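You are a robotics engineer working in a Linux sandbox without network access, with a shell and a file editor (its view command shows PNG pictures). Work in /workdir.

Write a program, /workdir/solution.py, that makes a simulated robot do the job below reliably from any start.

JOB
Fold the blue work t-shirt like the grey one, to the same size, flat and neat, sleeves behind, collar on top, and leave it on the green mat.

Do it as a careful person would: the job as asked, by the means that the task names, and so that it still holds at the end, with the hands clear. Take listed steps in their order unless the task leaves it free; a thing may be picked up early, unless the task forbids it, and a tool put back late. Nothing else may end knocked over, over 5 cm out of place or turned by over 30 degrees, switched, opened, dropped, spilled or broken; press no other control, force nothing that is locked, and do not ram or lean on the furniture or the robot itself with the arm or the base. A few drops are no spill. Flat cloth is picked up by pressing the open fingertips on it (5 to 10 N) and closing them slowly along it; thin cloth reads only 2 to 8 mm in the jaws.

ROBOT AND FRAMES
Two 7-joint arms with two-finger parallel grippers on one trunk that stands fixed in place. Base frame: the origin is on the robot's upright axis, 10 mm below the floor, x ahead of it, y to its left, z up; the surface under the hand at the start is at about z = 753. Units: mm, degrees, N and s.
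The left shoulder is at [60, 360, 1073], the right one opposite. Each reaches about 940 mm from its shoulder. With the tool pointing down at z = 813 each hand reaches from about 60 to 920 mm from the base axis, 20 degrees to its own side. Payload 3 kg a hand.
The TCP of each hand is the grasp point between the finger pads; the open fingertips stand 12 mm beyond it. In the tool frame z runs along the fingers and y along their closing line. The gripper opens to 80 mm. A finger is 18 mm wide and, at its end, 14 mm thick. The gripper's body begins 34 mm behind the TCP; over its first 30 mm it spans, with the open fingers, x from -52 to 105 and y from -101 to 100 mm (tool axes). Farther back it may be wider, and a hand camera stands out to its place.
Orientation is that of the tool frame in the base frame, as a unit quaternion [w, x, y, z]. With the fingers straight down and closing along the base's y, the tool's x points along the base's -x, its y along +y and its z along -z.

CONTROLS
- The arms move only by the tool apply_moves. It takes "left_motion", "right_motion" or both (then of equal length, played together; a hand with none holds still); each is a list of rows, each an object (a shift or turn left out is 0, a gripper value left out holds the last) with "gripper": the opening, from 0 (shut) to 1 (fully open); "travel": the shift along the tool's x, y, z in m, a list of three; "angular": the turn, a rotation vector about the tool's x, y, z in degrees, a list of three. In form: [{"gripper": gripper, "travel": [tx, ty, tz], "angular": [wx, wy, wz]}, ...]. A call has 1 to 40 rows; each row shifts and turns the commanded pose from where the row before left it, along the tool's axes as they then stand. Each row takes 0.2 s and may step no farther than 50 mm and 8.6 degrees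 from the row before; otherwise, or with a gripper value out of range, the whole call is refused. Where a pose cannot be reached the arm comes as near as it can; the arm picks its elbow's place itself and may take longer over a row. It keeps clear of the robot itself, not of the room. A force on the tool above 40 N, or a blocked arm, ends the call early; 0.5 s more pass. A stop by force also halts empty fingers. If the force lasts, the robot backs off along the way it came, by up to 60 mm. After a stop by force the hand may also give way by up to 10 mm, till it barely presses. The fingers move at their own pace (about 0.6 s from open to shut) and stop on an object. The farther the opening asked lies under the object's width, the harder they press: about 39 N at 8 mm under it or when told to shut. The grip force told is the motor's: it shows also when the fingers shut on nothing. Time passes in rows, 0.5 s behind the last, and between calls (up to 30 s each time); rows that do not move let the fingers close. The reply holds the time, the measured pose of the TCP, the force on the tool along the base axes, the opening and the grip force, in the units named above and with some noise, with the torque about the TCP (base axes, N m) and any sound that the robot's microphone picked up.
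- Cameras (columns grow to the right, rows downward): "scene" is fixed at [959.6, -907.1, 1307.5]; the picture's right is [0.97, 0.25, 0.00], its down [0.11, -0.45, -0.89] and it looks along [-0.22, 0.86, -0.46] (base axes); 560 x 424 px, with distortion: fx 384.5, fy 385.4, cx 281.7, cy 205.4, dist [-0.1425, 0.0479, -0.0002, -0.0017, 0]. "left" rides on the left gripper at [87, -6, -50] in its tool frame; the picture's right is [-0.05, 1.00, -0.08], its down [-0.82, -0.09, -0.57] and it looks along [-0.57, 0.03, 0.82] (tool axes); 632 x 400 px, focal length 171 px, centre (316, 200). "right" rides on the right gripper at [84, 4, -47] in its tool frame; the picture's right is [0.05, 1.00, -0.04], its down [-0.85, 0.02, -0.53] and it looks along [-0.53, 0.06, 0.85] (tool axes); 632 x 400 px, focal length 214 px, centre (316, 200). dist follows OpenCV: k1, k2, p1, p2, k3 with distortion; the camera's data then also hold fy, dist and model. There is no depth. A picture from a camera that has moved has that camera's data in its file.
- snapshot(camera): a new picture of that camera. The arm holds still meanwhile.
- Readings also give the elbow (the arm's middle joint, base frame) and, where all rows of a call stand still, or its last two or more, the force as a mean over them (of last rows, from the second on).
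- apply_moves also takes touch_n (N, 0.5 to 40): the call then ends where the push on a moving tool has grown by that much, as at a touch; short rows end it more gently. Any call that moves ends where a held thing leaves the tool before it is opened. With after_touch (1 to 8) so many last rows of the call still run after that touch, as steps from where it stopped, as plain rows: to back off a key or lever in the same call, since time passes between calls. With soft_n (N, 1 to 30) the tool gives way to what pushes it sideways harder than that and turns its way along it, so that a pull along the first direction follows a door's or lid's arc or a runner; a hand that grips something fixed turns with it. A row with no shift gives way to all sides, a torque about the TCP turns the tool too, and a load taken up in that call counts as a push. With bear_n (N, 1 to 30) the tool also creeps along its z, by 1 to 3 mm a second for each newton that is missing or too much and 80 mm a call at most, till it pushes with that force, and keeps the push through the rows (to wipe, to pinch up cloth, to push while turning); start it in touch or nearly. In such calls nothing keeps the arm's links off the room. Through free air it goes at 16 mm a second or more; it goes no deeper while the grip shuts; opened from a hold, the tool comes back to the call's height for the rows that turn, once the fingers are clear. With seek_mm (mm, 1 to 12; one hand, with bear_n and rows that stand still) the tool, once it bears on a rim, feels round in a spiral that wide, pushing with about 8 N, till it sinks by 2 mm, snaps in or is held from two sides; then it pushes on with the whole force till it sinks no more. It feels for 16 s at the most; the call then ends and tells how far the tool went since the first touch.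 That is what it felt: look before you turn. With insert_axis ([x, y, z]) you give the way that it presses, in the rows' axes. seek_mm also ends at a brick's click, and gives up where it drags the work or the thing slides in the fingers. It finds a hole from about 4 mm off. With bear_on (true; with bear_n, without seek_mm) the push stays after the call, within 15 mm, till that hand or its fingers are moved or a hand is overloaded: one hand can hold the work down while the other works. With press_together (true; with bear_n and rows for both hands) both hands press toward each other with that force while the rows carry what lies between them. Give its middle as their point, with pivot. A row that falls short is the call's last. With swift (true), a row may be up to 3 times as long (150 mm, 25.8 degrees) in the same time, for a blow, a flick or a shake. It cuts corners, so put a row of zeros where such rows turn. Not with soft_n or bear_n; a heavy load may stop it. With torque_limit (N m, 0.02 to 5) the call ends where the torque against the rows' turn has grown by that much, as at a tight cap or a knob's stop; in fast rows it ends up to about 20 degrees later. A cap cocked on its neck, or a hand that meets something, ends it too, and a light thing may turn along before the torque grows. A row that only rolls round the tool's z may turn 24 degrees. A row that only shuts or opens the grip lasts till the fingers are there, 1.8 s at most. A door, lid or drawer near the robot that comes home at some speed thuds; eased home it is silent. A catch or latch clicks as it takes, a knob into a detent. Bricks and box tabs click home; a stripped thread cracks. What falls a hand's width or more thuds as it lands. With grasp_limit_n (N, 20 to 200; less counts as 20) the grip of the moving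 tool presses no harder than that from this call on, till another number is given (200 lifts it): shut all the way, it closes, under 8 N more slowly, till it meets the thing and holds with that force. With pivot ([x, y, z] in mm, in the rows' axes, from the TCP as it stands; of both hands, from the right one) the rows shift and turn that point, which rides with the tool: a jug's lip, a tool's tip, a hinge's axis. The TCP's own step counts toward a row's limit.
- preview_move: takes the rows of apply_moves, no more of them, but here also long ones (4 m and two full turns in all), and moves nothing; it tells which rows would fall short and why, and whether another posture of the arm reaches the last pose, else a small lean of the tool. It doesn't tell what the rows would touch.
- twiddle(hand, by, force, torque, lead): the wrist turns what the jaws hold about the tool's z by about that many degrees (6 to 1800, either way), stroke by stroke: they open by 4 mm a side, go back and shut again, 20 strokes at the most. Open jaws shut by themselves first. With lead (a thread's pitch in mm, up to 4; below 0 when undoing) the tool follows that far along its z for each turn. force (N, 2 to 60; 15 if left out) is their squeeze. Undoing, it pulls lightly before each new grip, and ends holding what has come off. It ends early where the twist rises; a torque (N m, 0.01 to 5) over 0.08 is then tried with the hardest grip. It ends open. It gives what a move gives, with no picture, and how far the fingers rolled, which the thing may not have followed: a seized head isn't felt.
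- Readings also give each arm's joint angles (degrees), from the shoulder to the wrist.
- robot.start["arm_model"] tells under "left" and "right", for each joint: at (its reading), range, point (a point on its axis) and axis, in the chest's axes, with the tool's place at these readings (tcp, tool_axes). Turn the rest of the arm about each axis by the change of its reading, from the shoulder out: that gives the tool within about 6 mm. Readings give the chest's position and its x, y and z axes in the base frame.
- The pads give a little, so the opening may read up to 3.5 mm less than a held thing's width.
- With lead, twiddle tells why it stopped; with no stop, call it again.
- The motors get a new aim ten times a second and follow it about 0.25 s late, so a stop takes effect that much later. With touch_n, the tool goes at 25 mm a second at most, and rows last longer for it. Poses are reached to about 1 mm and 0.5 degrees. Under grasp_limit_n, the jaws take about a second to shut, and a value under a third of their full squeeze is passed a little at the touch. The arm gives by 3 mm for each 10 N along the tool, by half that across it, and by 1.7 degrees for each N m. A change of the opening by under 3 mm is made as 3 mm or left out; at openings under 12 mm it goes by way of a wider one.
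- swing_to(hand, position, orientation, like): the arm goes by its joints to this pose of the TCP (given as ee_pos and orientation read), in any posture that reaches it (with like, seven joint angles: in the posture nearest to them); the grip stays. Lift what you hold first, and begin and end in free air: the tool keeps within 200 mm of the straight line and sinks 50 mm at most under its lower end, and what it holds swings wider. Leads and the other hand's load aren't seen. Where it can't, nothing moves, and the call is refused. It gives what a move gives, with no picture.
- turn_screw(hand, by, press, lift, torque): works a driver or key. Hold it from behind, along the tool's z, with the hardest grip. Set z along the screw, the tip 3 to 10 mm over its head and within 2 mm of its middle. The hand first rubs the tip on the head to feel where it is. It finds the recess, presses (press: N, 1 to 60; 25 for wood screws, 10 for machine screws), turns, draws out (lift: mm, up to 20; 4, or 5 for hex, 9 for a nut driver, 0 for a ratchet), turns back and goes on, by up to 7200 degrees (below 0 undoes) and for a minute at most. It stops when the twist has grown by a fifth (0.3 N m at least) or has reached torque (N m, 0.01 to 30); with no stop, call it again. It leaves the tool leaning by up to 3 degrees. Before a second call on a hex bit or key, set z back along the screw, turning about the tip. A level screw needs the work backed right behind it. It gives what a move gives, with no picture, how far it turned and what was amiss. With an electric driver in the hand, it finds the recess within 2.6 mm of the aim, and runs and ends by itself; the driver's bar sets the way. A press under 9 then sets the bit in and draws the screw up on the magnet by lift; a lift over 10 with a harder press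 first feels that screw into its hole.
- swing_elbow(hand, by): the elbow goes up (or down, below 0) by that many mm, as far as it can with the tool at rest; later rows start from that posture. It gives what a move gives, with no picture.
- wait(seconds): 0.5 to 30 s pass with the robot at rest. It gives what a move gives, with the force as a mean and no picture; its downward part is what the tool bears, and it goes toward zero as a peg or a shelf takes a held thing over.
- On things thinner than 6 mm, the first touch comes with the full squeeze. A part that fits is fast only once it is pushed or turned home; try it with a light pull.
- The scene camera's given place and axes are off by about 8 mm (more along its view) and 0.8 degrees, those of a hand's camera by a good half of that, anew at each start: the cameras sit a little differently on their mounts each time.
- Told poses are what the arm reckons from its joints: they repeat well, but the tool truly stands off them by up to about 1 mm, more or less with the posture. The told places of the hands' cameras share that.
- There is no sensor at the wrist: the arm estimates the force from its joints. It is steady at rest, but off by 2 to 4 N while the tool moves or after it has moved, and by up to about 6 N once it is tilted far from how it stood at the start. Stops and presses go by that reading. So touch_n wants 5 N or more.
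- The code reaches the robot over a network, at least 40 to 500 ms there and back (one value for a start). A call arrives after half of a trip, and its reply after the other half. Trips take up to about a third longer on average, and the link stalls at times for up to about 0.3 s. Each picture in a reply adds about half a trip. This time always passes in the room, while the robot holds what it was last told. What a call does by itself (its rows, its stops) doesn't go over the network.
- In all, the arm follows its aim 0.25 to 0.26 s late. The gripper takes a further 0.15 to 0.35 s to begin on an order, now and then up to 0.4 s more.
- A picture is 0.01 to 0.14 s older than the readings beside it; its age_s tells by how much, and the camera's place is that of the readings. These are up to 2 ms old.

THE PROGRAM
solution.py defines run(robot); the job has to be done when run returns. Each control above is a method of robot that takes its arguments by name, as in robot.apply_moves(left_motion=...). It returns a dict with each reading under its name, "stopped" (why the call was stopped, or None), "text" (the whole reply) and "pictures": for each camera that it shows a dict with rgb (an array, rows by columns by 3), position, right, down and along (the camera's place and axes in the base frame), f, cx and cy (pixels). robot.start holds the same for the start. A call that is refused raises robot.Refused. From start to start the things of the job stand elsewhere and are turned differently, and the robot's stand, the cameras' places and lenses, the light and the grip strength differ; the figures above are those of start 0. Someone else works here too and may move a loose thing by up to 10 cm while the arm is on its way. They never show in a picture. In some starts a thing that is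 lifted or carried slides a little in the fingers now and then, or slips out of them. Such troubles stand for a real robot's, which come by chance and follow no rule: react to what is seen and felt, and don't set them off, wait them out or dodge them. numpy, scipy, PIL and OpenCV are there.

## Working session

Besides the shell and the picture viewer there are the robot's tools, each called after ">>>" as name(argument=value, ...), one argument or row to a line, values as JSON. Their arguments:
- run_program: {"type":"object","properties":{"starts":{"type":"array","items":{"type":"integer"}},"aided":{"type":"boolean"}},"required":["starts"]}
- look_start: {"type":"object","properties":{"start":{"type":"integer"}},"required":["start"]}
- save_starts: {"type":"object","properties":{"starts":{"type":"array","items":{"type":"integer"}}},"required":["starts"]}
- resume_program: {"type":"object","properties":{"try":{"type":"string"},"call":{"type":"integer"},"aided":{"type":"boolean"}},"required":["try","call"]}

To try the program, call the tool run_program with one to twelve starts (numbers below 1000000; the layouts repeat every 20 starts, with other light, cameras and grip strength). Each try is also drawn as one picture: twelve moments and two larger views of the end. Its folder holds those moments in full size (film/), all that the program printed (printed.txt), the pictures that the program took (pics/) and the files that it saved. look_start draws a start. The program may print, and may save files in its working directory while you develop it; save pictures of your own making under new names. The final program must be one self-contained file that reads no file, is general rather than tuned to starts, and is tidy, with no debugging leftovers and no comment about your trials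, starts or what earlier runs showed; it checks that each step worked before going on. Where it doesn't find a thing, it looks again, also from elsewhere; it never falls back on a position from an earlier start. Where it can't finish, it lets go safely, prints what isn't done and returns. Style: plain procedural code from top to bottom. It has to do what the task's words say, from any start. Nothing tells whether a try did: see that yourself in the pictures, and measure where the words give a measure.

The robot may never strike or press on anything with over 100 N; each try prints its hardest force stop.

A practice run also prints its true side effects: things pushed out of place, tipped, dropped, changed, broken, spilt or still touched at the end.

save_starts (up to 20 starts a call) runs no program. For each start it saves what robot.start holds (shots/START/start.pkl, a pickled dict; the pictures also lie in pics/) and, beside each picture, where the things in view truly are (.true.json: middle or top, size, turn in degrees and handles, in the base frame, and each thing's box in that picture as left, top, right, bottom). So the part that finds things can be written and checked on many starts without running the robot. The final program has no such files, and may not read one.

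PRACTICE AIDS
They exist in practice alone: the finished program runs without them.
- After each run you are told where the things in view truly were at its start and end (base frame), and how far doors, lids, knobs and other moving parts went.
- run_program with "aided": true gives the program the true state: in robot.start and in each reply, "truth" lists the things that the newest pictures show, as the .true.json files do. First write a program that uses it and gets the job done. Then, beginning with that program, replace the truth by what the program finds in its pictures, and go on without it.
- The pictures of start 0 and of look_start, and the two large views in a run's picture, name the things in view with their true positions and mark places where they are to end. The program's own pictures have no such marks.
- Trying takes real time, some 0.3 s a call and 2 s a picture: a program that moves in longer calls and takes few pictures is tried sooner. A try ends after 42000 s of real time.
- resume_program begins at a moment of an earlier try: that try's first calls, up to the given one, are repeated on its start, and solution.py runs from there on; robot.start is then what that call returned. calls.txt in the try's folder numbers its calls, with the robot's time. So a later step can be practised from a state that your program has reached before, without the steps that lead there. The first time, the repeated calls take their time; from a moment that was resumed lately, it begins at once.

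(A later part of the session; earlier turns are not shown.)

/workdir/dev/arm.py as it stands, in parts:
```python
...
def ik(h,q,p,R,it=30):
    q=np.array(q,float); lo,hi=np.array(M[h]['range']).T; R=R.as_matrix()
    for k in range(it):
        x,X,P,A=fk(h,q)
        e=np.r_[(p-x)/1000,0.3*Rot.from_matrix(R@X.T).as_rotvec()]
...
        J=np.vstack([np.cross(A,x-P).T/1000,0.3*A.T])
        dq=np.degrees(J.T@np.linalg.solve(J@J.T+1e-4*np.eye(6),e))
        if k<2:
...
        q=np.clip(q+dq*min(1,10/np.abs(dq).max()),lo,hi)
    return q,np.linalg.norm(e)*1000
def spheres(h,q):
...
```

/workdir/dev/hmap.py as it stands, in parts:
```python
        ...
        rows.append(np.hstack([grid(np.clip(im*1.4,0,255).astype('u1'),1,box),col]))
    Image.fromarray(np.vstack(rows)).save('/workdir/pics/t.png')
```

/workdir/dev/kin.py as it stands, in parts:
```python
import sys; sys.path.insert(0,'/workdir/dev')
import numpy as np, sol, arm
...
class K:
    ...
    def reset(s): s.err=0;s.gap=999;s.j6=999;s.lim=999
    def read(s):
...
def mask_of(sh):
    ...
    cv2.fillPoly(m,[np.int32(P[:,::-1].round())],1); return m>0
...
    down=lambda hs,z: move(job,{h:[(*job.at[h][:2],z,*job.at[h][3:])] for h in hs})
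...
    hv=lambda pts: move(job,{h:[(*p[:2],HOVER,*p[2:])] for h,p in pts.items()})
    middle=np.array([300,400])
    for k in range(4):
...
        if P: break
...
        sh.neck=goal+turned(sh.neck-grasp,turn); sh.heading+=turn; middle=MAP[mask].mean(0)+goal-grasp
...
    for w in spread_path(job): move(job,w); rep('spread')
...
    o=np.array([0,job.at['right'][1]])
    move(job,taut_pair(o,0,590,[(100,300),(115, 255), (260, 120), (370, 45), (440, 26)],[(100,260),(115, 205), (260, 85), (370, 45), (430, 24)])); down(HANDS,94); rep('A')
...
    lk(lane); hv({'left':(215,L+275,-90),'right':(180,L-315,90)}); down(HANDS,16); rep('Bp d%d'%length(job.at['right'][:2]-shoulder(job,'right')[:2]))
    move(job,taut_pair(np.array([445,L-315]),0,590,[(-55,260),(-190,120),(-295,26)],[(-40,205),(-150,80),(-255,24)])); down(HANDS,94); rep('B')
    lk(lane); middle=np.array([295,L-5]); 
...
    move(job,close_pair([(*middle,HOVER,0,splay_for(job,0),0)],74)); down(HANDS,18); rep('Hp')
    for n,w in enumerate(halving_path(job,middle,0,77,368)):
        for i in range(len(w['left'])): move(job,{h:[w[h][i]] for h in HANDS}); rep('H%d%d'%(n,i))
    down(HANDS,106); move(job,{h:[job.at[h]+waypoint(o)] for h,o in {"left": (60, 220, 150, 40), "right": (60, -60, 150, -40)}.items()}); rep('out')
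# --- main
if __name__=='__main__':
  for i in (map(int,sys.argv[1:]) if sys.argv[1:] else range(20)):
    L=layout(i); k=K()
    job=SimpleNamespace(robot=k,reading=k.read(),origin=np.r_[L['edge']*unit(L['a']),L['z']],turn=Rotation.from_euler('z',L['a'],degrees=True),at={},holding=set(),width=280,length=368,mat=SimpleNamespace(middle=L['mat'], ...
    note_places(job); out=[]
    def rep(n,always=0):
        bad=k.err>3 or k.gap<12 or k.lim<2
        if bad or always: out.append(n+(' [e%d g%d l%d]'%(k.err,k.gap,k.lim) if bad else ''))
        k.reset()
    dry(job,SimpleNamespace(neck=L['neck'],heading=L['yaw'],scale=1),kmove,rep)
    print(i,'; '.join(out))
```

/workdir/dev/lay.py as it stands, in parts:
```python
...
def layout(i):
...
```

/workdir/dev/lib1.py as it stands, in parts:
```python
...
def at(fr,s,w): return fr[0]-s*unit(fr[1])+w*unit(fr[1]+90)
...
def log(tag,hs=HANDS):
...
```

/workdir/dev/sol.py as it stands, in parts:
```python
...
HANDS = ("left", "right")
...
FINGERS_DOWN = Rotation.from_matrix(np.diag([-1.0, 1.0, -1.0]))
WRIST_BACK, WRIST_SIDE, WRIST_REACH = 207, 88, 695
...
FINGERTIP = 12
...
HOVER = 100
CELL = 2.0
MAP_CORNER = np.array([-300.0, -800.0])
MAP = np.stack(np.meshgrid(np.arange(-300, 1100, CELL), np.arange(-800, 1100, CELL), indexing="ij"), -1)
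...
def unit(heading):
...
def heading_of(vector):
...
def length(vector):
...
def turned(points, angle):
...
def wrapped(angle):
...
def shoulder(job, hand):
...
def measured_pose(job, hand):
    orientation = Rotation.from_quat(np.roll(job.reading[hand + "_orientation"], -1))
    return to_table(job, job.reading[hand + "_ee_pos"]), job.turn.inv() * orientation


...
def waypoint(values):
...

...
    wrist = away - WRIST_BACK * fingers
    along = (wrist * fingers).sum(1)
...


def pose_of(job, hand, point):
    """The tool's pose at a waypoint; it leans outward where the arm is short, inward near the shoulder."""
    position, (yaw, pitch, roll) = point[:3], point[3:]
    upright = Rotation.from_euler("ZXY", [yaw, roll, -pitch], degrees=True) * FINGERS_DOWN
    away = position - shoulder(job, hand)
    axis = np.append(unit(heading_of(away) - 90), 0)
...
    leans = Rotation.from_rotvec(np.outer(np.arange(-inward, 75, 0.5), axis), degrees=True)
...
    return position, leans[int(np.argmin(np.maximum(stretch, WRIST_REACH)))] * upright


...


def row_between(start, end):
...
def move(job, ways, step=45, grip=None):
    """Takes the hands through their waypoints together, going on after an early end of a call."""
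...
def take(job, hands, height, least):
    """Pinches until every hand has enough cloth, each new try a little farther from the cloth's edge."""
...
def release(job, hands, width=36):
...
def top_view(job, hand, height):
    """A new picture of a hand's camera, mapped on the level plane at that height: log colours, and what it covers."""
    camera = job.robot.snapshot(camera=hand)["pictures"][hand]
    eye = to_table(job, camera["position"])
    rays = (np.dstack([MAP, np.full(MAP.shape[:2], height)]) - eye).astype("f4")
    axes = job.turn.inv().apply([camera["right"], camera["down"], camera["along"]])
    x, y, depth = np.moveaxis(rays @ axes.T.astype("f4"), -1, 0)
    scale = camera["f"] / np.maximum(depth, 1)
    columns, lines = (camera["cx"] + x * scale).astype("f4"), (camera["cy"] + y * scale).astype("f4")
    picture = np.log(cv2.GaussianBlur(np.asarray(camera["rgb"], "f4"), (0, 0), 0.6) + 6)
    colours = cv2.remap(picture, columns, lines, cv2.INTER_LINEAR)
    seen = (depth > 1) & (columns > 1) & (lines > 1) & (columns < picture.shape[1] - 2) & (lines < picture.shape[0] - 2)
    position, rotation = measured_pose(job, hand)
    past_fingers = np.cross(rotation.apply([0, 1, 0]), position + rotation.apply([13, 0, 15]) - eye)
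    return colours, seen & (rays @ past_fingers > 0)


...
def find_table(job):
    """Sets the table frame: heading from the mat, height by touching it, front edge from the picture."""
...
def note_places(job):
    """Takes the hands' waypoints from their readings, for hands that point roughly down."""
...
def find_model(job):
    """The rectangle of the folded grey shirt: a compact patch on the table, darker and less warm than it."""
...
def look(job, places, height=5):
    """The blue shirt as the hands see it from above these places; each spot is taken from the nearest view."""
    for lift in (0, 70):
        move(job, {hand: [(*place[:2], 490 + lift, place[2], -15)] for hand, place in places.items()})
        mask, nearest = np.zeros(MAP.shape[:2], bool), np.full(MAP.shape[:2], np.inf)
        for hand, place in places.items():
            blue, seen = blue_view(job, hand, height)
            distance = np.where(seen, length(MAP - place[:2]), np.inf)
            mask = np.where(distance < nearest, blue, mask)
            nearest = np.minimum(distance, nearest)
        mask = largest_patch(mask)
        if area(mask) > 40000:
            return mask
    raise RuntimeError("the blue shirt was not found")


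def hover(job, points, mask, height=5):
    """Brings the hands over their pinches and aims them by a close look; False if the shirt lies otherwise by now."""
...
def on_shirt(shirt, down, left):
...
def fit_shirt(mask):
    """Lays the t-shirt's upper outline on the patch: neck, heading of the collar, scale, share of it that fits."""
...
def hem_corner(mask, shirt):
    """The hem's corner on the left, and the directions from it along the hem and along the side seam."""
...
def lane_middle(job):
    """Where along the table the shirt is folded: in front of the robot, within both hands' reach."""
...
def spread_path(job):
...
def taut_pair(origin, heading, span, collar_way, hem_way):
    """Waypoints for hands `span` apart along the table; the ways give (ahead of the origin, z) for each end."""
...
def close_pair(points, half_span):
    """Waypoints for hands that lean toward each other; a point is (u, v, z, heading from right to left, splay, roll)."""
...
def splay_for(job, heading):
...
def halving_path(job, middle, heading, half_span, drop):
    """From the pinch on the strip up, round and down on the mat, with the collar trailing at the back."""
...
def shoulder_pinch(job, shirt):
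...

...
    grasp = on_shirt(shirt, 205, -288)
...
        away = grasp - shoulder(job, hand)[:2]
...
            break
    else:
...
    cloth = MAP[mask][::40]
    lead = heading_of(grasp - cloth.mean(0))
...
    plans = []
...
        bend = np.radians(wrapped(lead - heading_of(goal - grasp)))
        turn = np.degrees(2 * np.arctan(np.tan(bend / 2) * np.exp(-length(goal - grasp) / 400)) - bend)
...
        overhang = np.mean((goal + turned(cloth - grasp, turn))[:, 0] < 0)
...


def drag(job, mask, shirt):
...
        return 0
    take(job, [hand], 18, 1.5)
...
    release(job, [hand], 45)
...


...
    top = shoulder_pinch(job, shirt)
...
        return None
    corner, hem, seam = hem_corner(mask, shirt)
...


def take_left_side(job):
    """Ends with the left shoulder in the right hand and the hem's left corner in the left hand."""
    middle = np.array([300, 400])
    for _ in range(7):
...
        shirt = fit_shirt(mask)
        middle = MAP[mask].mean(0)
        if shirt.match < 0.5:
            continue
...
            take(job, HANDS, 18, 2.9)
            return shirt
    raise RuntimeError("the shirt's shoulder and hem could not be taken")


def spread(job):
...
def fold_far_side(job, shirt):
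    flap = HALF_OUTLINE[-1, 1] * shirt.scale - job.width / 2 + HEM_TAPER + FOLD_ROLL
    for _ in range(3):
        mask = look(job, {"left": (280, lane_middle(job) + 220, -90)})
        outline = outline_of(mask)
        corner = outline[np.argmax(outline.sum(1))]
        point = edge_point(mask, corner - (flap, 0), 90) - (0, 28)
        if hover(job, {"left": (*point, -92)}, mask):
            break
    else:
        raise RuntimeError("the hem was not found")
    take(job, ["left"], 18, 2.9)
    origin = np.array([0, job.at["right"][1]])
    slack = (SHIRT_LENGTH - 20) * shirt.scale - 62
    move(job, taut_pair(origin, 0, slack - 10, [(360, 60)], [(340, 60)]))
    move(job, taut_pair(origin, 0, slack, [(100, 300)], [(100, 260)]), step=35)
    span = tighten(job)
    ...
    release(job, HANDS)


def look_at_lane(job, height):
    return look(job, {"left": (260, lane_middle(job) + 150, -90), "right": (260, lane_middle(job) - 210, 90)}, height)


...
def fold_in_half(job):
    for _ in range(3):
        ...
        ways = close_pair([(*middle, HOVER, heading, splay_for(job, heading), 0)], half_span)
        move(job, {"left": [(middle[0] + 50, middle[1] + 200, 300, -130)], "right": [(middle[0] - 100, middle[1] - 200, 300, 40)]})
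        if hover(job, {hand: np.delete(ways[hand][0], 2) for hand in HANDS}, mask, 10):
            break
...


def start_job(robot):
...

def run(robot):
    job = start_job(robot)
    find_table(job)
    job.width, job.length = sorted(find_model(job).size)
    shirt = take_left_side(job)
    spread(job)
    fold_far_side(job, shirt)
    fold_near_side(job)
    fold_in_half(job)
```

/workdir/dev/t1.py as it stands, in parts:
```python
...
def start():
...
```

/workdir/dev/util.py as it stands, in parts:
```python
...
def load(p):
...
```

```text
0 drag r [  80 -560] h-25 G[ 407 -257] oh0.04; drag r [  80 -560] h-25 G[ 407 -257] oh0.04; drag r [  80 -560] h-25 G[ 407 -257] oh0.04; drag r [  80 -560] h-25 G[ 407 -257] oh0.04; take d468 [e29 g257 l0]; Hp [e0 g44 l0]; H00 [e0 g48 l0]; H05 [e163 g84 l0]; H10 [e165 g203 l0]; H11 [e180 g116 l0]; H12 [e49 g34 l0]; out [e13 g43 l0]
1 drag r [ 155 -320] h-16 G[433  28] oh0.00; take d398 [e0 g196 l0]; spread [e0 g267 l0]; Hp [e0 g-1 l13]; H00 [e0 g3 l18]
2 drag r [ 110 -470] h-25 G[ 439 -168] oh0.01; take d421 [e21 g268 l0]; spread [e0 g265 l0]; Hp [e5 g65 l0]; H00 [e0 g71 l0]; H05 [e227 g81 l0]; H10 [e231 g254 l0]; H11 [e223 g148 l0]; H12 [e96 g115 l0]; out [e83 g102 l0]
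3 drag r [ 140 -560] h-17 G[ 424 -216] oh0.01; drag r [ 140 -560] h-17 G[ 424 -216] oh0.01; drag r [ 140 -560] h-17 G[ 424 -216] oh0.01; drag r [ 140 -560] h-17 G[ 424 -216] oh0.01; take d415 [e88 g240 l0]; spread [e38 g233 l0]; Hp [e0 g-29 l19]; H00 [e0 g-27 l32]; H01 [e0 g-14 l35]; H12 [e0 g11 l26]
4 drag r [ 125 -485] h-23 G[ 443 -172] oh0.00; take d416 [e74 g260 l0]; spread [e25 g270 l0]; Hp [e4 g71 l0]; H00 [e0 g78 l0]; H05 [e228 g73 l0]; H10 [e214 g235 l0]; H11 [e178 g122 l0]; H12 [e60 g86 l0]; out [e57 g65 l0]
5 drag l [  50 -395] h-27 G[ 387 -103] oh0.08; look [e0 g2 l50]; drag r [  50 -485] h-22 G[ 364 -168] oh0.13; take d327 [e20 g259 l0]; spread [e39 g257 l0]; Hp [e0 g-29 l18]; H00 [e0 g-26 l44]; H01 [e0 g-14 l40]
6 drag r [ 125 -515] h-22 G[ 440 -199] oh0.00; take d411 [e43 g261 l0]; spread [e14 g261 l0]; Hp [e0 g-33 l16]; H00 [e0 g-29 l45]; H01 [e0 g-18 l38]
7 drag r [ 110 -455] h-25 G[ 441 -156] oh0.01; take d378 [e45 g264 l0]; spread [e18 g266 l0]; Hp [e1 g61 l0]; H00 [e0 g71 l0]; H05 [e225 g81 l0]; H10 [e232 g247 l0]; H11 [e213 g145 l0]; H12 [e114 g123 l0]; out [e111 g116 l0]
8 drag r [ 155 -305] h-17 G[437  39] oh0.00; take d303 [e2 g186 l0]; spread [e0 g265 l1]; Hp [e0 g-15 l9]; H00 [e0 g-10 l27]; H01 [e0 g-2 l33]
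9 drag r [ 155 -530] h-17 G[ 439 -186] oh0.00; take d421 [e82 g252 l0]; spread [e26 g248 l0]; Hp [e0 g-32 l20]; H00 [e0 g-28 l45]; H01 [e0 g-17 l38]
10 drag l [  50 -320] h-31 G[407 -52] oh0.05; drag r [  65 -455] h-21 G[ 375 -134] oh0.11; take d429 [e9 g272 l0]; spread [e1 g393 l0]; A [e0 g411 l0]; Hp [e106 g92 l0]; H00 [e101 g109 l0]; H01 [e97 g114 l0]; H02 [e53 g102 l0]; H03 [e0 g93 l0]; H04 [e73 g85 l0]; H05 [e200 g188 l0]; H10 [e202 g255 l0]; H11 [e220 g198 l0]; H12 [e136 g114 l0]; out [e62 g110 l0]
11 drag r [ 140 -305] h-19 G[439  25] oh0.00; take d414; Hp [e0 g1 l12]; H00 [e0 g7 l19]
12 drag r [ 140 -485] h-20 G[ 439 -154] oh0.00; take d400 [e102 g254 l0]; spread [e54 g261 l0]; Hp [e5 g74 l0]; H00 [e0 g81 l0]; H04 [e69 g84 l0]; H05 [e307 g191 l0]; H10 [e311 g328 l0]; H11 [e327 g290 l0]; H12 [e283 g239 l0]; out [e266 g193 l0]
13 drag r [ 140 -515] h-19 G[ 435 -180] oh0.00; take d492 [e10 g255 l0]; Hp [e108 g90 l0]; H00 [e110 g123 l0]; H01 [e86 g109 l0]; H02 [e35 g97 l0]; H03 [e0 g96 l0]; H04 [e170 g92 l0]; H05 [e312 g268 l0]; H10 [e310 g345 l0]; H11 [e300 g309 l0]; H12 [e309 g244 l0]; out [e250 g207 l0]
14 drag r [ 125 -455] h-22 G[ 440 -139] oh0.00; take d391 [e68 g260 l0]; spread [e27 g268 l0]; Hp [e4 g69 l0]; H00 [e0 g77 l0]; H05 [e170 g69 l0]; H10 [e151 g184 l0]; H11 [e114 g75 l0]; H12 [e17 g60 l0]; out [e8 g39 l0]
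15 drag r [ 140 -425] h-19 G[434 -90] oh0.00; take d328 [e11 g264 l0]; spread [e15 g264 l0]; Hp [e1 g59 l0]; H00 [e0 g67 l0]; H05 [e58 g67 l0]; H10 [e34 g95 l0]; H11 [e0 g70 l0]; H12 [e3 g70 l0]; out [e0 g70 l1]
16 drag r [ 110 -560] h-21 G[ 416 -235] oh0.03; drag r [ 110 -560] h-21 G[ 416 -235] oh0.03; drag r [ 110 -560] h-21 G[ 416 -235] oh0.03; drag r [ 110 -560] h-21 G[ 416 -235] oh0.03; take d464 [e20 g251 l0]; Hp [e7 g44 l0]; H00 [e3 g50 l0]; H04 [e45 g79 l0]; H05 [e206 g172 l0]; H10 [e207 g247 l0]; H11 [e234 g229 l0]; H12 [e194 g134 l0]; out [e148 g135 l0]
17 drag l [  50 -395] h-29 G[ 401 -119] oh0.06; drag r [  95 -515] h-17 G[ 382 -173] oh0.09; take d337 [e70 g251 l0]; spread [e64 g252 l0]; Hp [e0 g-29 l16]; H00 [e0 g-26 l45]; H01 [e0 g-15 l40]
18 drag r [ 140 -470] h-20 G[ 440 -140] oh0.00; take d468 [e10 g271 l0]; spread [e0 g399 l0]; A [e0 g411 l1]; Hp [e86 g91 l0]; H00 [e87 g113 l0]; H01 [e64 g100 l0]; H02 [e14 g94 l0]; H03 [e0 g97 l1]; H04 [e56 g88 l0]; H05 [e236 g171 l0]; H10 [e240 g281 l0]; H11 [e249 g203 l0]; H12 [e150 g132 l0]; out [e94 g130 l0]
19 drag r [ 140 -500] h-19 G[ 437 -167] oh0.00; take d496 [e6 g268 l0]; spread [e26 g411 l0]; A [e1 g411 l0]; Hp [e143 g98 l0]; H00 [e144 g150 l0]; H01 [e125 g137 l0]; H02 [e84 g131 l0]; H03 [e26 g110 l0]; H04 [e228 g125 l0]; H05 [e418 g320 l0]; H10 [e417 g437 l0]; H11 [e392 g384 l0]; H12 [e395 g341 l0]; out [e357 g217 l0]
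real	0m38.449s
user	0m37.132s
sys	0m0.233s
```

```bash
cd /workdir && cat > dev/ed.py <<'EOF'
def edit(path,*pairs):
    s=open(path).read()
    for a,b in zip(pairs[::2],pairs[1::2]):
        assert s.count(a)==1,(s.count(a),a)
        s=s.replace(a,b)
    open(path,'w').write(s)
def func(path,name,new):
    import re
    s=open(path).read(); m=re.search(r'^def %s\(.*?(?=^(def |# ---)|\Z)'%name,s,re.S|re.M); assert m,name
    open(path,'w').write((s[:m.start()]+(new.strip('\n')+'\n\n\n' if new else '')+s[m.end():]).rstrip('\n')+'\n')
SOL='/workdir/dev/sol.py'
EOF
python3 - <<'EOF'
import sys; sys.path.insert(0,'/workdir/dev')
from ed import *
func(SOL,'pose_of','''
def arm_stretch(away, fingers):
    """The distance from shoulder to wrist, for a TCP that far away and each of these finger directions."""
    wrist = away - WRIST_BACK * fingers
    along = (wrist * fingers).sum(1)
    return np.hypot(along, np.sqrt(length(wrist) ** 2 - along ** 2) - WRIST_SIDE)


def pose_of(job, hand, point):
    """The tool's pose at a waypoint; it leans outward where the arm is short, inward near the shoulder."""
    position, (yaw, pitch, roll) = point[:3], point[3:]
    upright = Rotation.from_euler("ZXY", [yaw, roll, -pitch], degrees=True) * FINGERS_DOWN
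    away = position - shoulder(job, hand)
    axis = np.append(unit(heading_of(away) - 90), 0)
    inward = np.interp(length(away[:2]), [220, 320], [25, 0]) * np.interp(position[2], [100, 300], [1, 0])
    leans = Rotation.from_rotvec(np.outer(np.arange(-inward, 75, 0.5), axis), degrees=True)
    stretch = arm_stretch(away, leans.apply(upright.apply([0, 0, 1])))
    return position, leans[int(np.argmin(np.maximum(stretch, WRIST_REACH)))] * upright


def pinch_pitch(job, hand, point, yaw, most=22):
    """The least pitch with which the hand gets both fingertips on the table at that point, or None."""
    pitches = np.array(sorted(range(-most, most + 1), key=abs))
    fingers = np.column_stack([np.outer(unit(pitches)[1], unit(yaw)), -unit(pitches)[0]])
    fits = arm_stretch(np.append(point, FINGERTIP) - shoulder(job, hand), fingers) < WRIST_REACH - 10
    return pitches[fits][0] if fits.any() else None
''')
edit(SOL,'UPRIGHT_REACH, LEANING_REACH = 765, 835','UPRIGHT_REACH = 765')
func(SOL,'plan_drag','''
def plan_drag(job, mask, shirt):
    """The hand and its pinch on the right sleeve, where to pull, and how far the shirt will turn as it trails."""
    grasp = on_shirt(shirt, 205, -288)
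    for hand in ("right", "left"):
        away = grasp - shoulder(job, hand)[:2]
        yaw = shirt.heading - 30 if length(away) < UPRIGHT_REACH - 5 else heading_of(away)
        pitch = pinch_pitch(job, hand, grasp, yaw)
        if pitch is not None:
            break
    else:
        raise RuntimeError("the shirt lies out of reach")
    cloth = MAP[mask][::40]
    lead = heading_of(grasp - cloth.mean(0))
    goals = np.mgrid[40:400:20, job.mat.middle[1] - 260:grasp[1]:20].reshape(2, -1).T
    plans = []
    for goal in goals[abs(length(goals - shoulder(job, hand)[:2]) - 520) < 220]:
        bend = np.radians(wrapped(lead - heading_of(goal - grasp)))
        turn = np.degrees(2 * np.arctan(np.tan(bend / 2) * np.exp(-length(goal - grasp) / 400)) - bend)
        top = goal + turned(shoulder_pinch(job, shirt) - grasp, turn)
        distance = length(top - shoulder(job, "right")[:2])
        overhang = np.mean((goal + turned(cloth - grasp, turn))[:, 0] < 0)
        cost = max(distance - 785, 0) + 0.4 * max(distance - 745, 0) + 4000 * overhang ** 2 + 0.15 * length(goal - grasp)
        plans.append((cost + 0.04 * (shirt.heading + turn + 20) ** 2, turn, goal))
    return hand, (*grasp, yaw, pitch), *min(plans, key=lambda plan: plan[0])[1:]
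''')
func(SOL,'drag','''
def drag(job, mask, shirt):
    """Slides the shirt toward the middle, where both hands reach it; returns how far."""
    hand, grasp, turn, goal = plan_drag(job, mask, shirt)
    if not hover(job, {hand: grasp}, mask):
        return 0
    take(job, [hand], 18, 1.5)
    yaw = grasp[2] + turn
    move(job, {hand: [job.at[hand] + waypoint((0, 0, 16)), (*goal, 35, yaw), (*goal, 24, yaw)]}, step=35)
    release(job, [hand], 45)
    return goal - grasp[:2]


def side_pinches(job, mask, shirt):
    """The hem's left corner for the left hand, the left shoulder for the right; None if that is out of reach."""
    top = shoulder_pinch(job, shirt)
    pitch = pinch_pitch(job, "right", top, shirt.heading + 180)
    if pitch is None:
        return None
    corner, hem, seam = hem_corner(mask, shirt)
    yaw = min(heading_of(-hem), heading_of(corner - shoulder(job, "left")[:2]) + 108)
    return {"left": (*(corner + 42 * seam + 24 * hem), yaw), "right": (*top, shirt.heading + 180, pitch)}
''')
func(SOL,'take_left_side','''
def take_left_side(job):
    """Ends with the left shoulder in the right hand and the hem's left corner in the left hand."""
    middle = np.array([300, 400])
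    for _ in range(7):
        mask = look(job, {"left": (300, max(middle[1], 260), 0), "right": (300, -220, 0)})
        shirt = fit_shirt(mask)
        middle = MAP[mask].mean(0)
        if shirt.match < 0.5:
            continue
        pinches = side_pinches(job, mask, shirt)
        if pinches is None:
            middle += drag(job, mask, shirt)
        elif hover(job, pinches, mask):
            take(job, HANDS, 18, 2.9)
            return shirt
    raise RuntimeError("the shirt's shoulder and hem could not be taken")
''')
edit(SOL,'[(*place, 490 + lift, 0, -15)]','[(*place[:2], 490 + lift, place[2], -15)]','length(MAP - place), np.inf','length(MAP - place[:2]), np.inf',
 '{"left": (300, lane_middle(job) + 240)}','{"left": (280, lane_middle(job) + 220, -90)}',
 '{"left": (300, lane_middle(job) + 220), "right": (300, lane_middle(job) - 280)}','{"left": (260, lane_middle(job) + 150, -90), "right": (260, lane_middle(job) - 210, 90)}')
func('/workdir/dev/kin.py','dry','''
def dry(job,sh,move,rep):
    down=lambda hs,z: move(job,{h:[(*job.at[h][:2],z,*job.at[h][3:])] for h in hs})
    lk=lambda pl: move(job,{h:[(*p[:2],490,p[2],-15)] for h,p in pl.items()})
    hv=lambda pts: move(job,{h:[(*p[:2],HOVER,*p[2:])] for h,p in pts.items()})
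    middle=np.array([300,400])
    for k in range(4):
        lk({"left": (300, max(middle[1], 260), 0), "right": (300, -220, 0)}); rep('look')
        mask=mask_of(sh); P=side_pinches(job,mask,sh)
        if P: break
        hand,g,turn,goal=plan_drag(job,mask,sh); grasp=np.array(g[:2])
        hv({hand:g}); down([hand],16); move(job,{hand:[(*goal,24,g[2]+turn)]}); down([hand],94)
        sh.neck=goal+turned(sh.neck-grasp,turn); sh.heading+=turn; middle=MAP[mask].mean(0)+goal-grasp
        m2=mask_of(sh); rep('drag %s p%d %s h%d G%s oh%.2f'%(hand[0],g[3],np.int_(goal),sh.heading,np.int_(shoulder_pinch(job,sh)),np.mean(MAP[m2][:,0]<0)),1)
    hv(P); down(HANDS,16)
    rep('take p%d y%d d%d'%(P['right'][3],P['left'][2]-sh.heading-121,length(job.at['left'][:2]-shoulder(job,'left')[:2])),1)
    for w in spread_path(job): move(job,w); rep('spread')
    L=lane_middle(job); down(['left'],94); lk({'left':(280,L+220,-90)}); hv({'left':(360,L+260,-92)}); down(['left'],16)
    o=np.array([0,job.at['right'][1]])
    move(job,taut_pair(o,0,590,[(100,300),(115, 255), (260, 120), (370, 45), (440, 26)],[(100,260),(115, 205), (260, 85), (370, 45), (430, 24)])); down(HANDS,94); rep('A')
    lane={"left": (260, L + 150,-90), "right": (260, L - 210,90)}
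    lk(lane); hv({'left':(215,L+275,-90),'right':(180,L-315,90)}); down(HANDS,16); rep('Bp d%d'%length(job.at['right'][:2]-shoulder(job,'right')[:2]))
    move(job,taut_pair(np.array([445,L-315]),0,590,[(-55,260),(-190,120),(-295,26)],[(-40,205),(-150,80),(-255,24)])); down(HANDS,94); rep('B')
    lk(lane); middle=np.array([295,L-5]); 
    move(job, {"left": [(middle[0] + 50, middle[1] + 200, 300, -130)], "right": [(middle[0] - 100, middle[1] - 200, 300,40)]})
    move(job,close_pair([(*middle,HOVER,0,splay_for(job,0),0)],74)); down(HANDS,18); rep('Hp')
    for n,w in enumerate(halving_path(job,middle,0,77,368)):
        for i in range(len(w['left'])): move(job,{h:[w[h][i]] for h in HANDS}); rep('H%d%d'%(n,i))
    down(HANDS,106); move(job,{h:[job.at[h]+waypoint(o)] for h,o in {"left": (60, 220, 150, 40), "right": (60, -60, 150, -40)}.items()}); rep('out')
# --- main
if __name__=='__main__':
  for i in (map(int,sys.argv[1:]) if sys.argv[1:] else range(20)):
    L=layout(i); k=K()
    job=SimpleNamespace(robot=k,reading=k.read(),origin=np.r_[L['edge']*unit(L['a']),L['z']],turn=Rotation.from_euler('z',L['a'],degrees=True),at={},holding=set(),width=280,length=368,mat=SimpleNamespace(middle=L['mat'],heading=0,size=np.array([430,440.])))
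    note_places(job); out=[]
    def rep(n,always=0):
        bad=k.err>3 or k.gap<12 or k.lim<2
        if bad or always: out.append(n+(' [e%d g%d l%d]'%(k.err,k.gap,k.lim) if bad else ''))
        k.reset()
    dry(job,SimpleNamespace(neck=L['neck'],heading=L['yaw'],scale=1),kmove,rep)
    print(i,'; '.join(out))
''')
edit(SOL,'300, -90)], "right": [(middle[0] - 100, middle[1] - 200, 300)]','300, -130)], "right": [(middle[0] - 100, middle[1] - 200, 300, 40)]','12, 30)','18, 30)')
edit('/workdir/dev/arm.py',"        if np.linalg.norm(e)<2e-4: break\n","        if np.linalg.norm(e)<2e-4 and k>1: break\n","        q=np.clip(q+dq","""        if k<2:
            n=np.linalg.svd(J)[2][-1]; x_=(q-(lo+hi)/2)/((hi-lo)/2); dq=dq-n*np.clip(n@(8*x_*np.array([.3,0,1,0,.5,0,0])+20*x_**7),-3,3)
        q=np.clip(q+dq""")
EOF
python3 dev/kin.py | cut -c1-260
```

```text
0 drag l p0 [  40 -333] h-32 G[405 -77] oh0.05; drag r p0 [  40 -393] h-28 G[ 387 -113] oh0.08; take p-10 y1 d389 [e0 g244 l1]
1 drag r p0 [ 120 -260] h-20 G[420  69] oh0.02; take p0 y2 d395; out [e0 g65 l1]
2 drag r p0 [ 100 -335] h-29 G[448 -57] oh0.01; take p0 y1 d401
3 drag r p5 [ 120 -515] h-19 G[ 416 -181] oh0.02; take p-9 y-25 d386 [e1 g226 l0]
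4 drag r p20 [ 100 -245] h-28 G[445  37] oh0.01; take p0 y3 d373; out [e0 g63 l0]
5 drag l p0 [  40 -361] h-28 G[385 -79] oh0.08; take p-20 y1 d318 [e0 g228 l0]
6 drag r p11 [ 100 -438] h-25 G[ 431 -140] oh0.02; take p0 y-9 d375 [e0 g239 l0]
7 drag r p0 [ 100 -327] h-29 G[450 -50] oh0.01; take p0 y2 d361 [e0 g244 l0]
8 drag r p0 [ 120 -258] h-20 G[423  68] oh0.01; take p0 y2 d301 [e0 g237 l0]; out [e0 g63 l0]
9 drag r p0 [ 100 -413] h-23 G[ 418 -101] oh0.02; take p0 y-8 d364 [e1 g237 l0]
10 drag l p0 [  40 -290] h-32 G[403 -32] oh0.06; drag r p0 [  40 -330] h-29 G[392 -56] oh0.07; take p-15 y2 d447; Hp [e0 g-1 l30]; H00 [e0 g2 l31]
11 drag r p0 [ 120 -263] h-22 G[433  54] oh0.01; take p0 y0 d416; out [e0 g50 l1]
12 drag r p0 [ 140 -279] h-23 G[460  30] oh0.00; take p0 y0 d362; out [e0 g55 l1]
13 drag r p0 [ 100 -412] h-23 G[ 420 -102] oh0.02; take p0 y-5 d453; Hp [e0 g4 l26]; H00 [e0 g8 l33]
14 drag r p7 [ 100 -262] h-28 G[443  21] oh0.01; take p0 y2 d368; out [e0 g64 l0]
15 drag r p18 [ 100 -350] h-23 G[417 -37] oh0.03; take p0 y0 d300 [e4 g238 l0]
16 drag r p0 [  80 -474] h-24 G[ 407 -171] oh0.04; take p-8 y-12 d424
17 drag l p0 [  40 -358] h-31 G[397 -92] oh0.06; take p-13 y2 d335 [e0 g244 l0]
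18 drag r p6 [ 100 -362] h-24 G[425 -57] oh0.02; take p0 y0 d436; Hp [e0 g8 l22]
19 drag r p0 [ 140 -222] h-24 G[462  86] oh0.00; take p0 y0 d473; Hp [e0 g11 l6]; H05 [e16 g73 l28]; H10 [e15 g135 l27]; out [e0 g55 l1]
```

```bash
cd /workdir && cat > dev/mkdry.py <<'EOF'
import re
s=open('/workdir/dev/sol.py').read(); k=open('/workdir/dev/kin.py').read()
s+='\n\n'+k[k.index('POLY='):k.index('# --- main')]+'''
def run(robot):
    global play
    job=start_job(robot); notes=[]; play0=play
    def play(job,rows,**o):
        play0(job,rows,**o)
        notes.extend(l[:170] for l in job.reading['text'].split('\\n') if not l.startswith(('left_','right_','chest','t:','stops so')) and 'joints allow' not in l and 'as was asked' not in l)
    find_table(job); g=find_model(job); job.width,job.length=sorted(g.size)
    mask=look(job,{"left": (300, 400, 0), "right": (300, -220, 0)}); sh=fit_shirt(mask)
    B=lambda p: np.round(job.turn.apply([*p,0])+job.origin).tolist()
    print('mat',B(job.mat.middle),job.mat.middle.round(),job.mat.size.round(),'grey',g.size.round(),round(g.fill,2),'neck',B(sh.neck),'%.1f %.3f %.2f'%(sh.heading,sh.scale,sh.match))
    def rep(n,always=0):
        if notes: print(n,notes[:2],len(notes),*[np.int_(job.reading[h+'_joint angles']).tolist() for h in HANDS])
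        notes.clear()
    def mv(job,ways):
        try: move(job,{h:[(*p[:2],max(p[2],75),*p[3:]) for p in w] for h,w in ways.items()})
        except RuntimeError as e: notes.insert(0,'FAILED')
    dry(job,sh,mv,rep)
'''
open('/workdir/solution.py','w').write(s)
EOF
python3 dev/mkdry.py
```

```text
(no output)
```

>>> run_program(
  starts=[3,8,10,15,19],
  aided=true,
)

```text
start 3: the program ran to its end; ended at 101 s after 49 calls; force stops 0; side effects: none; picture: runs/023_start3/film.png
truly, at the start (base frame, mm): green mat top [622.0, -221.0, 750.0], turned -77.0 degrees; blue work t-shirt middle [518.0, 462.0, 750.0], its own corners (two of the hem, then the upper outer ends) [[316.0, 734.0, 749.0], [658.0, 383.0, 755.0], [717.0, 117.0, 748.0], [564.0, 824.0, 748.0]], the middle of its top edge [768.0, 498.0, 748.0], 75% lying open
truly, at the end (base frame, mm): green mat top [622.0, -221.0, 750.0], turned -77.0 degrees; blue work t-shirt middle [518.0, 462.0, 750.0], its own corners (two of the hem, then the upper outer ends) [[316.0, 734.0, 749.0], [658.0, 383.0, 755.0], [717.0, 117.0, 748.0], [564.0, 824.0, 748.0]], the middle of its top edge [768.0, 498.0, 748.0], 75% lying open
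mat [614.0, -222.0, 747.0] [ 229. -356.] [428. 438.] grey [351. 282.] 0.94 neck [767.0, 493.0, 747.0] -2.0 1.002 1.00

start 8: the program crashed; ended at 22 s after 14 calls; force stops 0; side effects: none; picture: runs/023_start8/film.png
truly, at the start (base frame, mm): green mat top [475.0, -190.0, 740.0], turned -89.0 degrees; blue work t-shirt middle [503.0, 440.0, 740.0], its own corners (two of the hem, then the upper outer ends) [[350.0, 742.0, 739.0], [628.0, 339.0, 745.0], [641.0, 66.0, 738.0], [609.0, 789.0, 738.0]], the middle of its top edge [756.0, 433.0, 738.0], 75% lying open
truly, at the end (base frame, mm): green mat top [475.0, -190.0, 740.0], turned -89.0 degrees; blue work t-shirt middle [503.0, 440.0, 740.0], its own corners (two of the hem, then the upper outer ends) [[350.0, 742.0, 739.0], [628.0, 339.0, 745.0], [641.0, 66.0, 738.0], [609.0, 789.0, 738.0]], the middle of its top edge [756.0, 433.0, 738.0], 75% lying open
Traceback (most recent call last):
  File "solution.py", line 729, in run
    find_table(job); g=find_model(job); job.width,job.length=sorted(g.size)
                       ~~~~~~~~~~^^^^^
  File "solution.py", line 357, in find_model
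    raise RuntimeError("the folded grey shirt was not found")
RuntimeError: the folded grey shirt was not found

start 10: the program ran to its end; ended at 157 s after 67 calls; force stops 0; side effects: none; picture: runs/023_start10/film.png
truly, at the start (base frame, mm): green mat top [618.0, -238.0, 735.0], turned -87.0 degrees; blue work t-shirt middle [674.0, 413.0, 735.0], its own corners (two of the hem, then the upper outer ends) [[489.0, 697.0, 734.0], [810.0, 326.0, 740.0], [852.0, 57.0, 733.0], [742.0, 773.0, 733.0]], the middle of its top edge [927.0, 435.0, 733.0], 75% lying open
truly, at the end (base frame, mm): green mat top [618.0, -238.0, 735.0], turned -87.0 degrees; blue work t-shirt middle [674.0, 413.0, 735.0], its own corners (two of the hem, then the upper outer ends) [[489.0, 697.0, 734.0], [810.0, 326.0, 740.0], [852.0, 57.0, 733.0], [742.0, 773.0, 733.0]], the middle of its top edge [927.0, 435.0, 733.0], 75% lying open
mat [619.0, -241.0, 732.0] [ 224. -275.] [422. 432.] grey [358. 286.] 0.92 neck [921.0, 431.0, 732.0] 5.1 1.003 0.89
Hp ['FAILED', 'stopped in row 7 (left hand): the arm was blocked (arm near the other arm); the commanded pose is now the measured one'] 13 [-6, 85, 76, 54, -73, 84, -130] [37, 38, -2, 108, -10, 24, 41]
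H00 ['left hand out of reach, approached as far as the arm can: row 1 (row 1: the arm would meet the other arm; short by 21.0 mm and 2.0 degrees)', 'left hand out of reach, approached as far as the arm can: row 1 (row 1: the arm would meet the other arm; short by 16.0 mm and 1.0 degrees)'] 4 [-6, 86, 75, 53, -73, 83, -131] [37, 37, -2, 109, -10, 24, 41]

start 15: the program ran to its end; ended at 112 s after 49 calls; force stops 0; side effects: none; picture: runs/023_start15/film.png
truly, at the start (base frame, mm): green mat top [519.0, -140.0, 736.0], turned -82.0 degrees; blue work t-shirt middle [497.0, 552.0, 736.0], its own corners (two of the hem, then the upper outer ends) [[313.0, 836.0, 735.0], [632.0, 464.0, 741.0], [674.0, 195.0, 734.0], [566.0, 911.0, 734.0]], the middle of its top edge [750.0, 572.0, 734.0], 75% lying open
truly, at the end (base frame, mm): green mat top [519.0, -140.0, 736.0], turned -82.0 degrees; blue work t-shirt middle [497.0, 552.0, 736.0], its own corners (two of the hem, then the upper outer ends) [[313.0, 836.0, 735.0], [632.0, 464.0, 741.0], [674.0, 195.0, 734.0], [566.0, 911.0, 734.0]], the middle of its top edge [750.0, 572.0, 734.0], 75% lying open
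mat [514.0, -141.0, 733.0] [ 224. -214.] [418. 430.] grey [354. 282.] 0.93 neck [743.0, 568.0, 733.0] 0.2 1.001 1.00

start 19: the program crashed; ended at 30 s after 14 calls; force stops 0; side effects: none; picture: runs/023_start19/film.png
truly, at the start (base frame, mm): green mat top [429.0, -473.0, 734.0], turned -101.0 degrees; blue work t-shirt middle [623.0, 182.0, 735.0], its own corners (two of the hem, then the upper outer ends) [[554.0, 514.0, 733.0], [718.0, 52.0, 739.0], [659.0, -215.0, 732.0], [817.0, 492.0, 732.0]], the middle of its top edge [866.0, 110.0, 733.0], 75% lying open
truly, at the end (base frame, mm): green mat top [429.0, -473.0, 734.0], turned -101.0 degrees; blue work t-shirt middle [623.0, 182.0, 735.0], its own corners (two of the hem, then the upper outer ends) [[554.0, 514.0, 733.0], [718.0, 52.0, 739.0], [659.0, -215.0, 732.0], [817.0, 492.0, 732.0]], the middle of its top edge [866.0, 110.0, 733.0], 75% lying open
Traceback (most recent call last):
  File "solution.py", line 729, in run
    find_table(job); g=find_model(job); job.width,job.length=sorted(g.size)
                       ~~~~~~~~~~^^^^^
  File "solution.py", line 357, in find_model
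    raise RuntimeError("the folded grey shirt was not found")
RuntimeError: the folded grey shirt was not found
```

```bash
cd /workdir; cat > dev/off.py <<'EOF'
import sys,glob; sys.path.insert(0,'/workdir/dev')
import sol
from sol import *
from util import load
from lay import layout
from PIL import Image
class Fake:
    """serves saved pictures as snapshots"""
    def __init__(s,job): s.job=job; s.q={h:[] for h in HANDS}
    def snapshot(s,camera):
        f=s.q[camera].pop(0); c=load(f)
        st=load(f[:f.rindex('/')]+'/000_%s.png'%camera)
        A0=np.array([st['right'],st['down'],st['along']]).T; A=np.array([c['right'],c['down'],c['along']]).T
        R=Rotation.from_matrix(A@A0.T)*FINGERS_DOWN
        s.job.reading[camera+'_orientation']=np.roll(R.as_quat(),1); s.job.reading[camera+'_ee_pos']=c['position']-R.apply([85,0,-48])
        return {'pictures':{camera:c}}
def fake(i):
    L=layout(i)
    job=SimpleNamespace(reading={},origin=np.r_[L['edge']*unit(L['a']),L['z']],turn=Rotation.from_euler('z',L['a'],degrees=True),at={},holding=set(),blue={},width=282,length=362,mat=SimpleNamespace(middle=L['mat'],heading=0,size=np.array([430,440.])))
    job.robot=Fake(job); return job
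def nomove(job,ways,*a,**k):
    for h in ways: job.at[h]=waypoint(ways[h][-1])
sol.move=nomove
def img(col,box=(-150,950,-750,900),mask=None,gain=1.2):
    im=np.clip((np.exp(col)-6)*gain,0,255).astype('u1')
    if mask is not None: im[cv2.morphologyEx(mask.astype('u1'),cv2.MORPH_GRADIENT,np.ones((2,2)))>0]=(255,0,0)
    i0,j0=((np.array(box[::2])-MAP_CORNER)/CELL).astype(int); i1,j1=((np.array(box[1::2])-MAP_CORNER)/CELL).astype(int)
    return im[i0:i1,j0:j1][::-1,::-1]
def save(ims,cols):
    ims=list(ims)
    while len(ims)%cols: ims.append(np.zeros_like(ims[0]))
    Image.fromarray(np.vstack([np.hstack(ims[i:i+cols]) for i in range(0,len(ims),cols)])).save('/workdir/pics/t.png')
EOF
python3 - <<'EOF'
import sys; sys.path.insert(0,'/workdir/dev')
from off import *
ims=[]
for i in (8,19,10):
    fs=sorted(glob.glob(f'/workdir/runs/023_start{i}/pics/*right.png')); job=fake(i); job.robot.q['right']=[fs[3]]
    col,seen=top_view(job,'right',12); v=job.mat.middle[1]; box=(400,950,v-400,v+460)
    ims.append(img(col,box,seen)); w=col@np.float32([1,1,-1.2]); w=(w-np.median(w[400:550,200:500]))*150+150
    ims.append(img(np.log(np.clip(np.dstack([w]*3),0,255)+6),box))
save(ims,2)
EOF
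```

```text
(no output)
```

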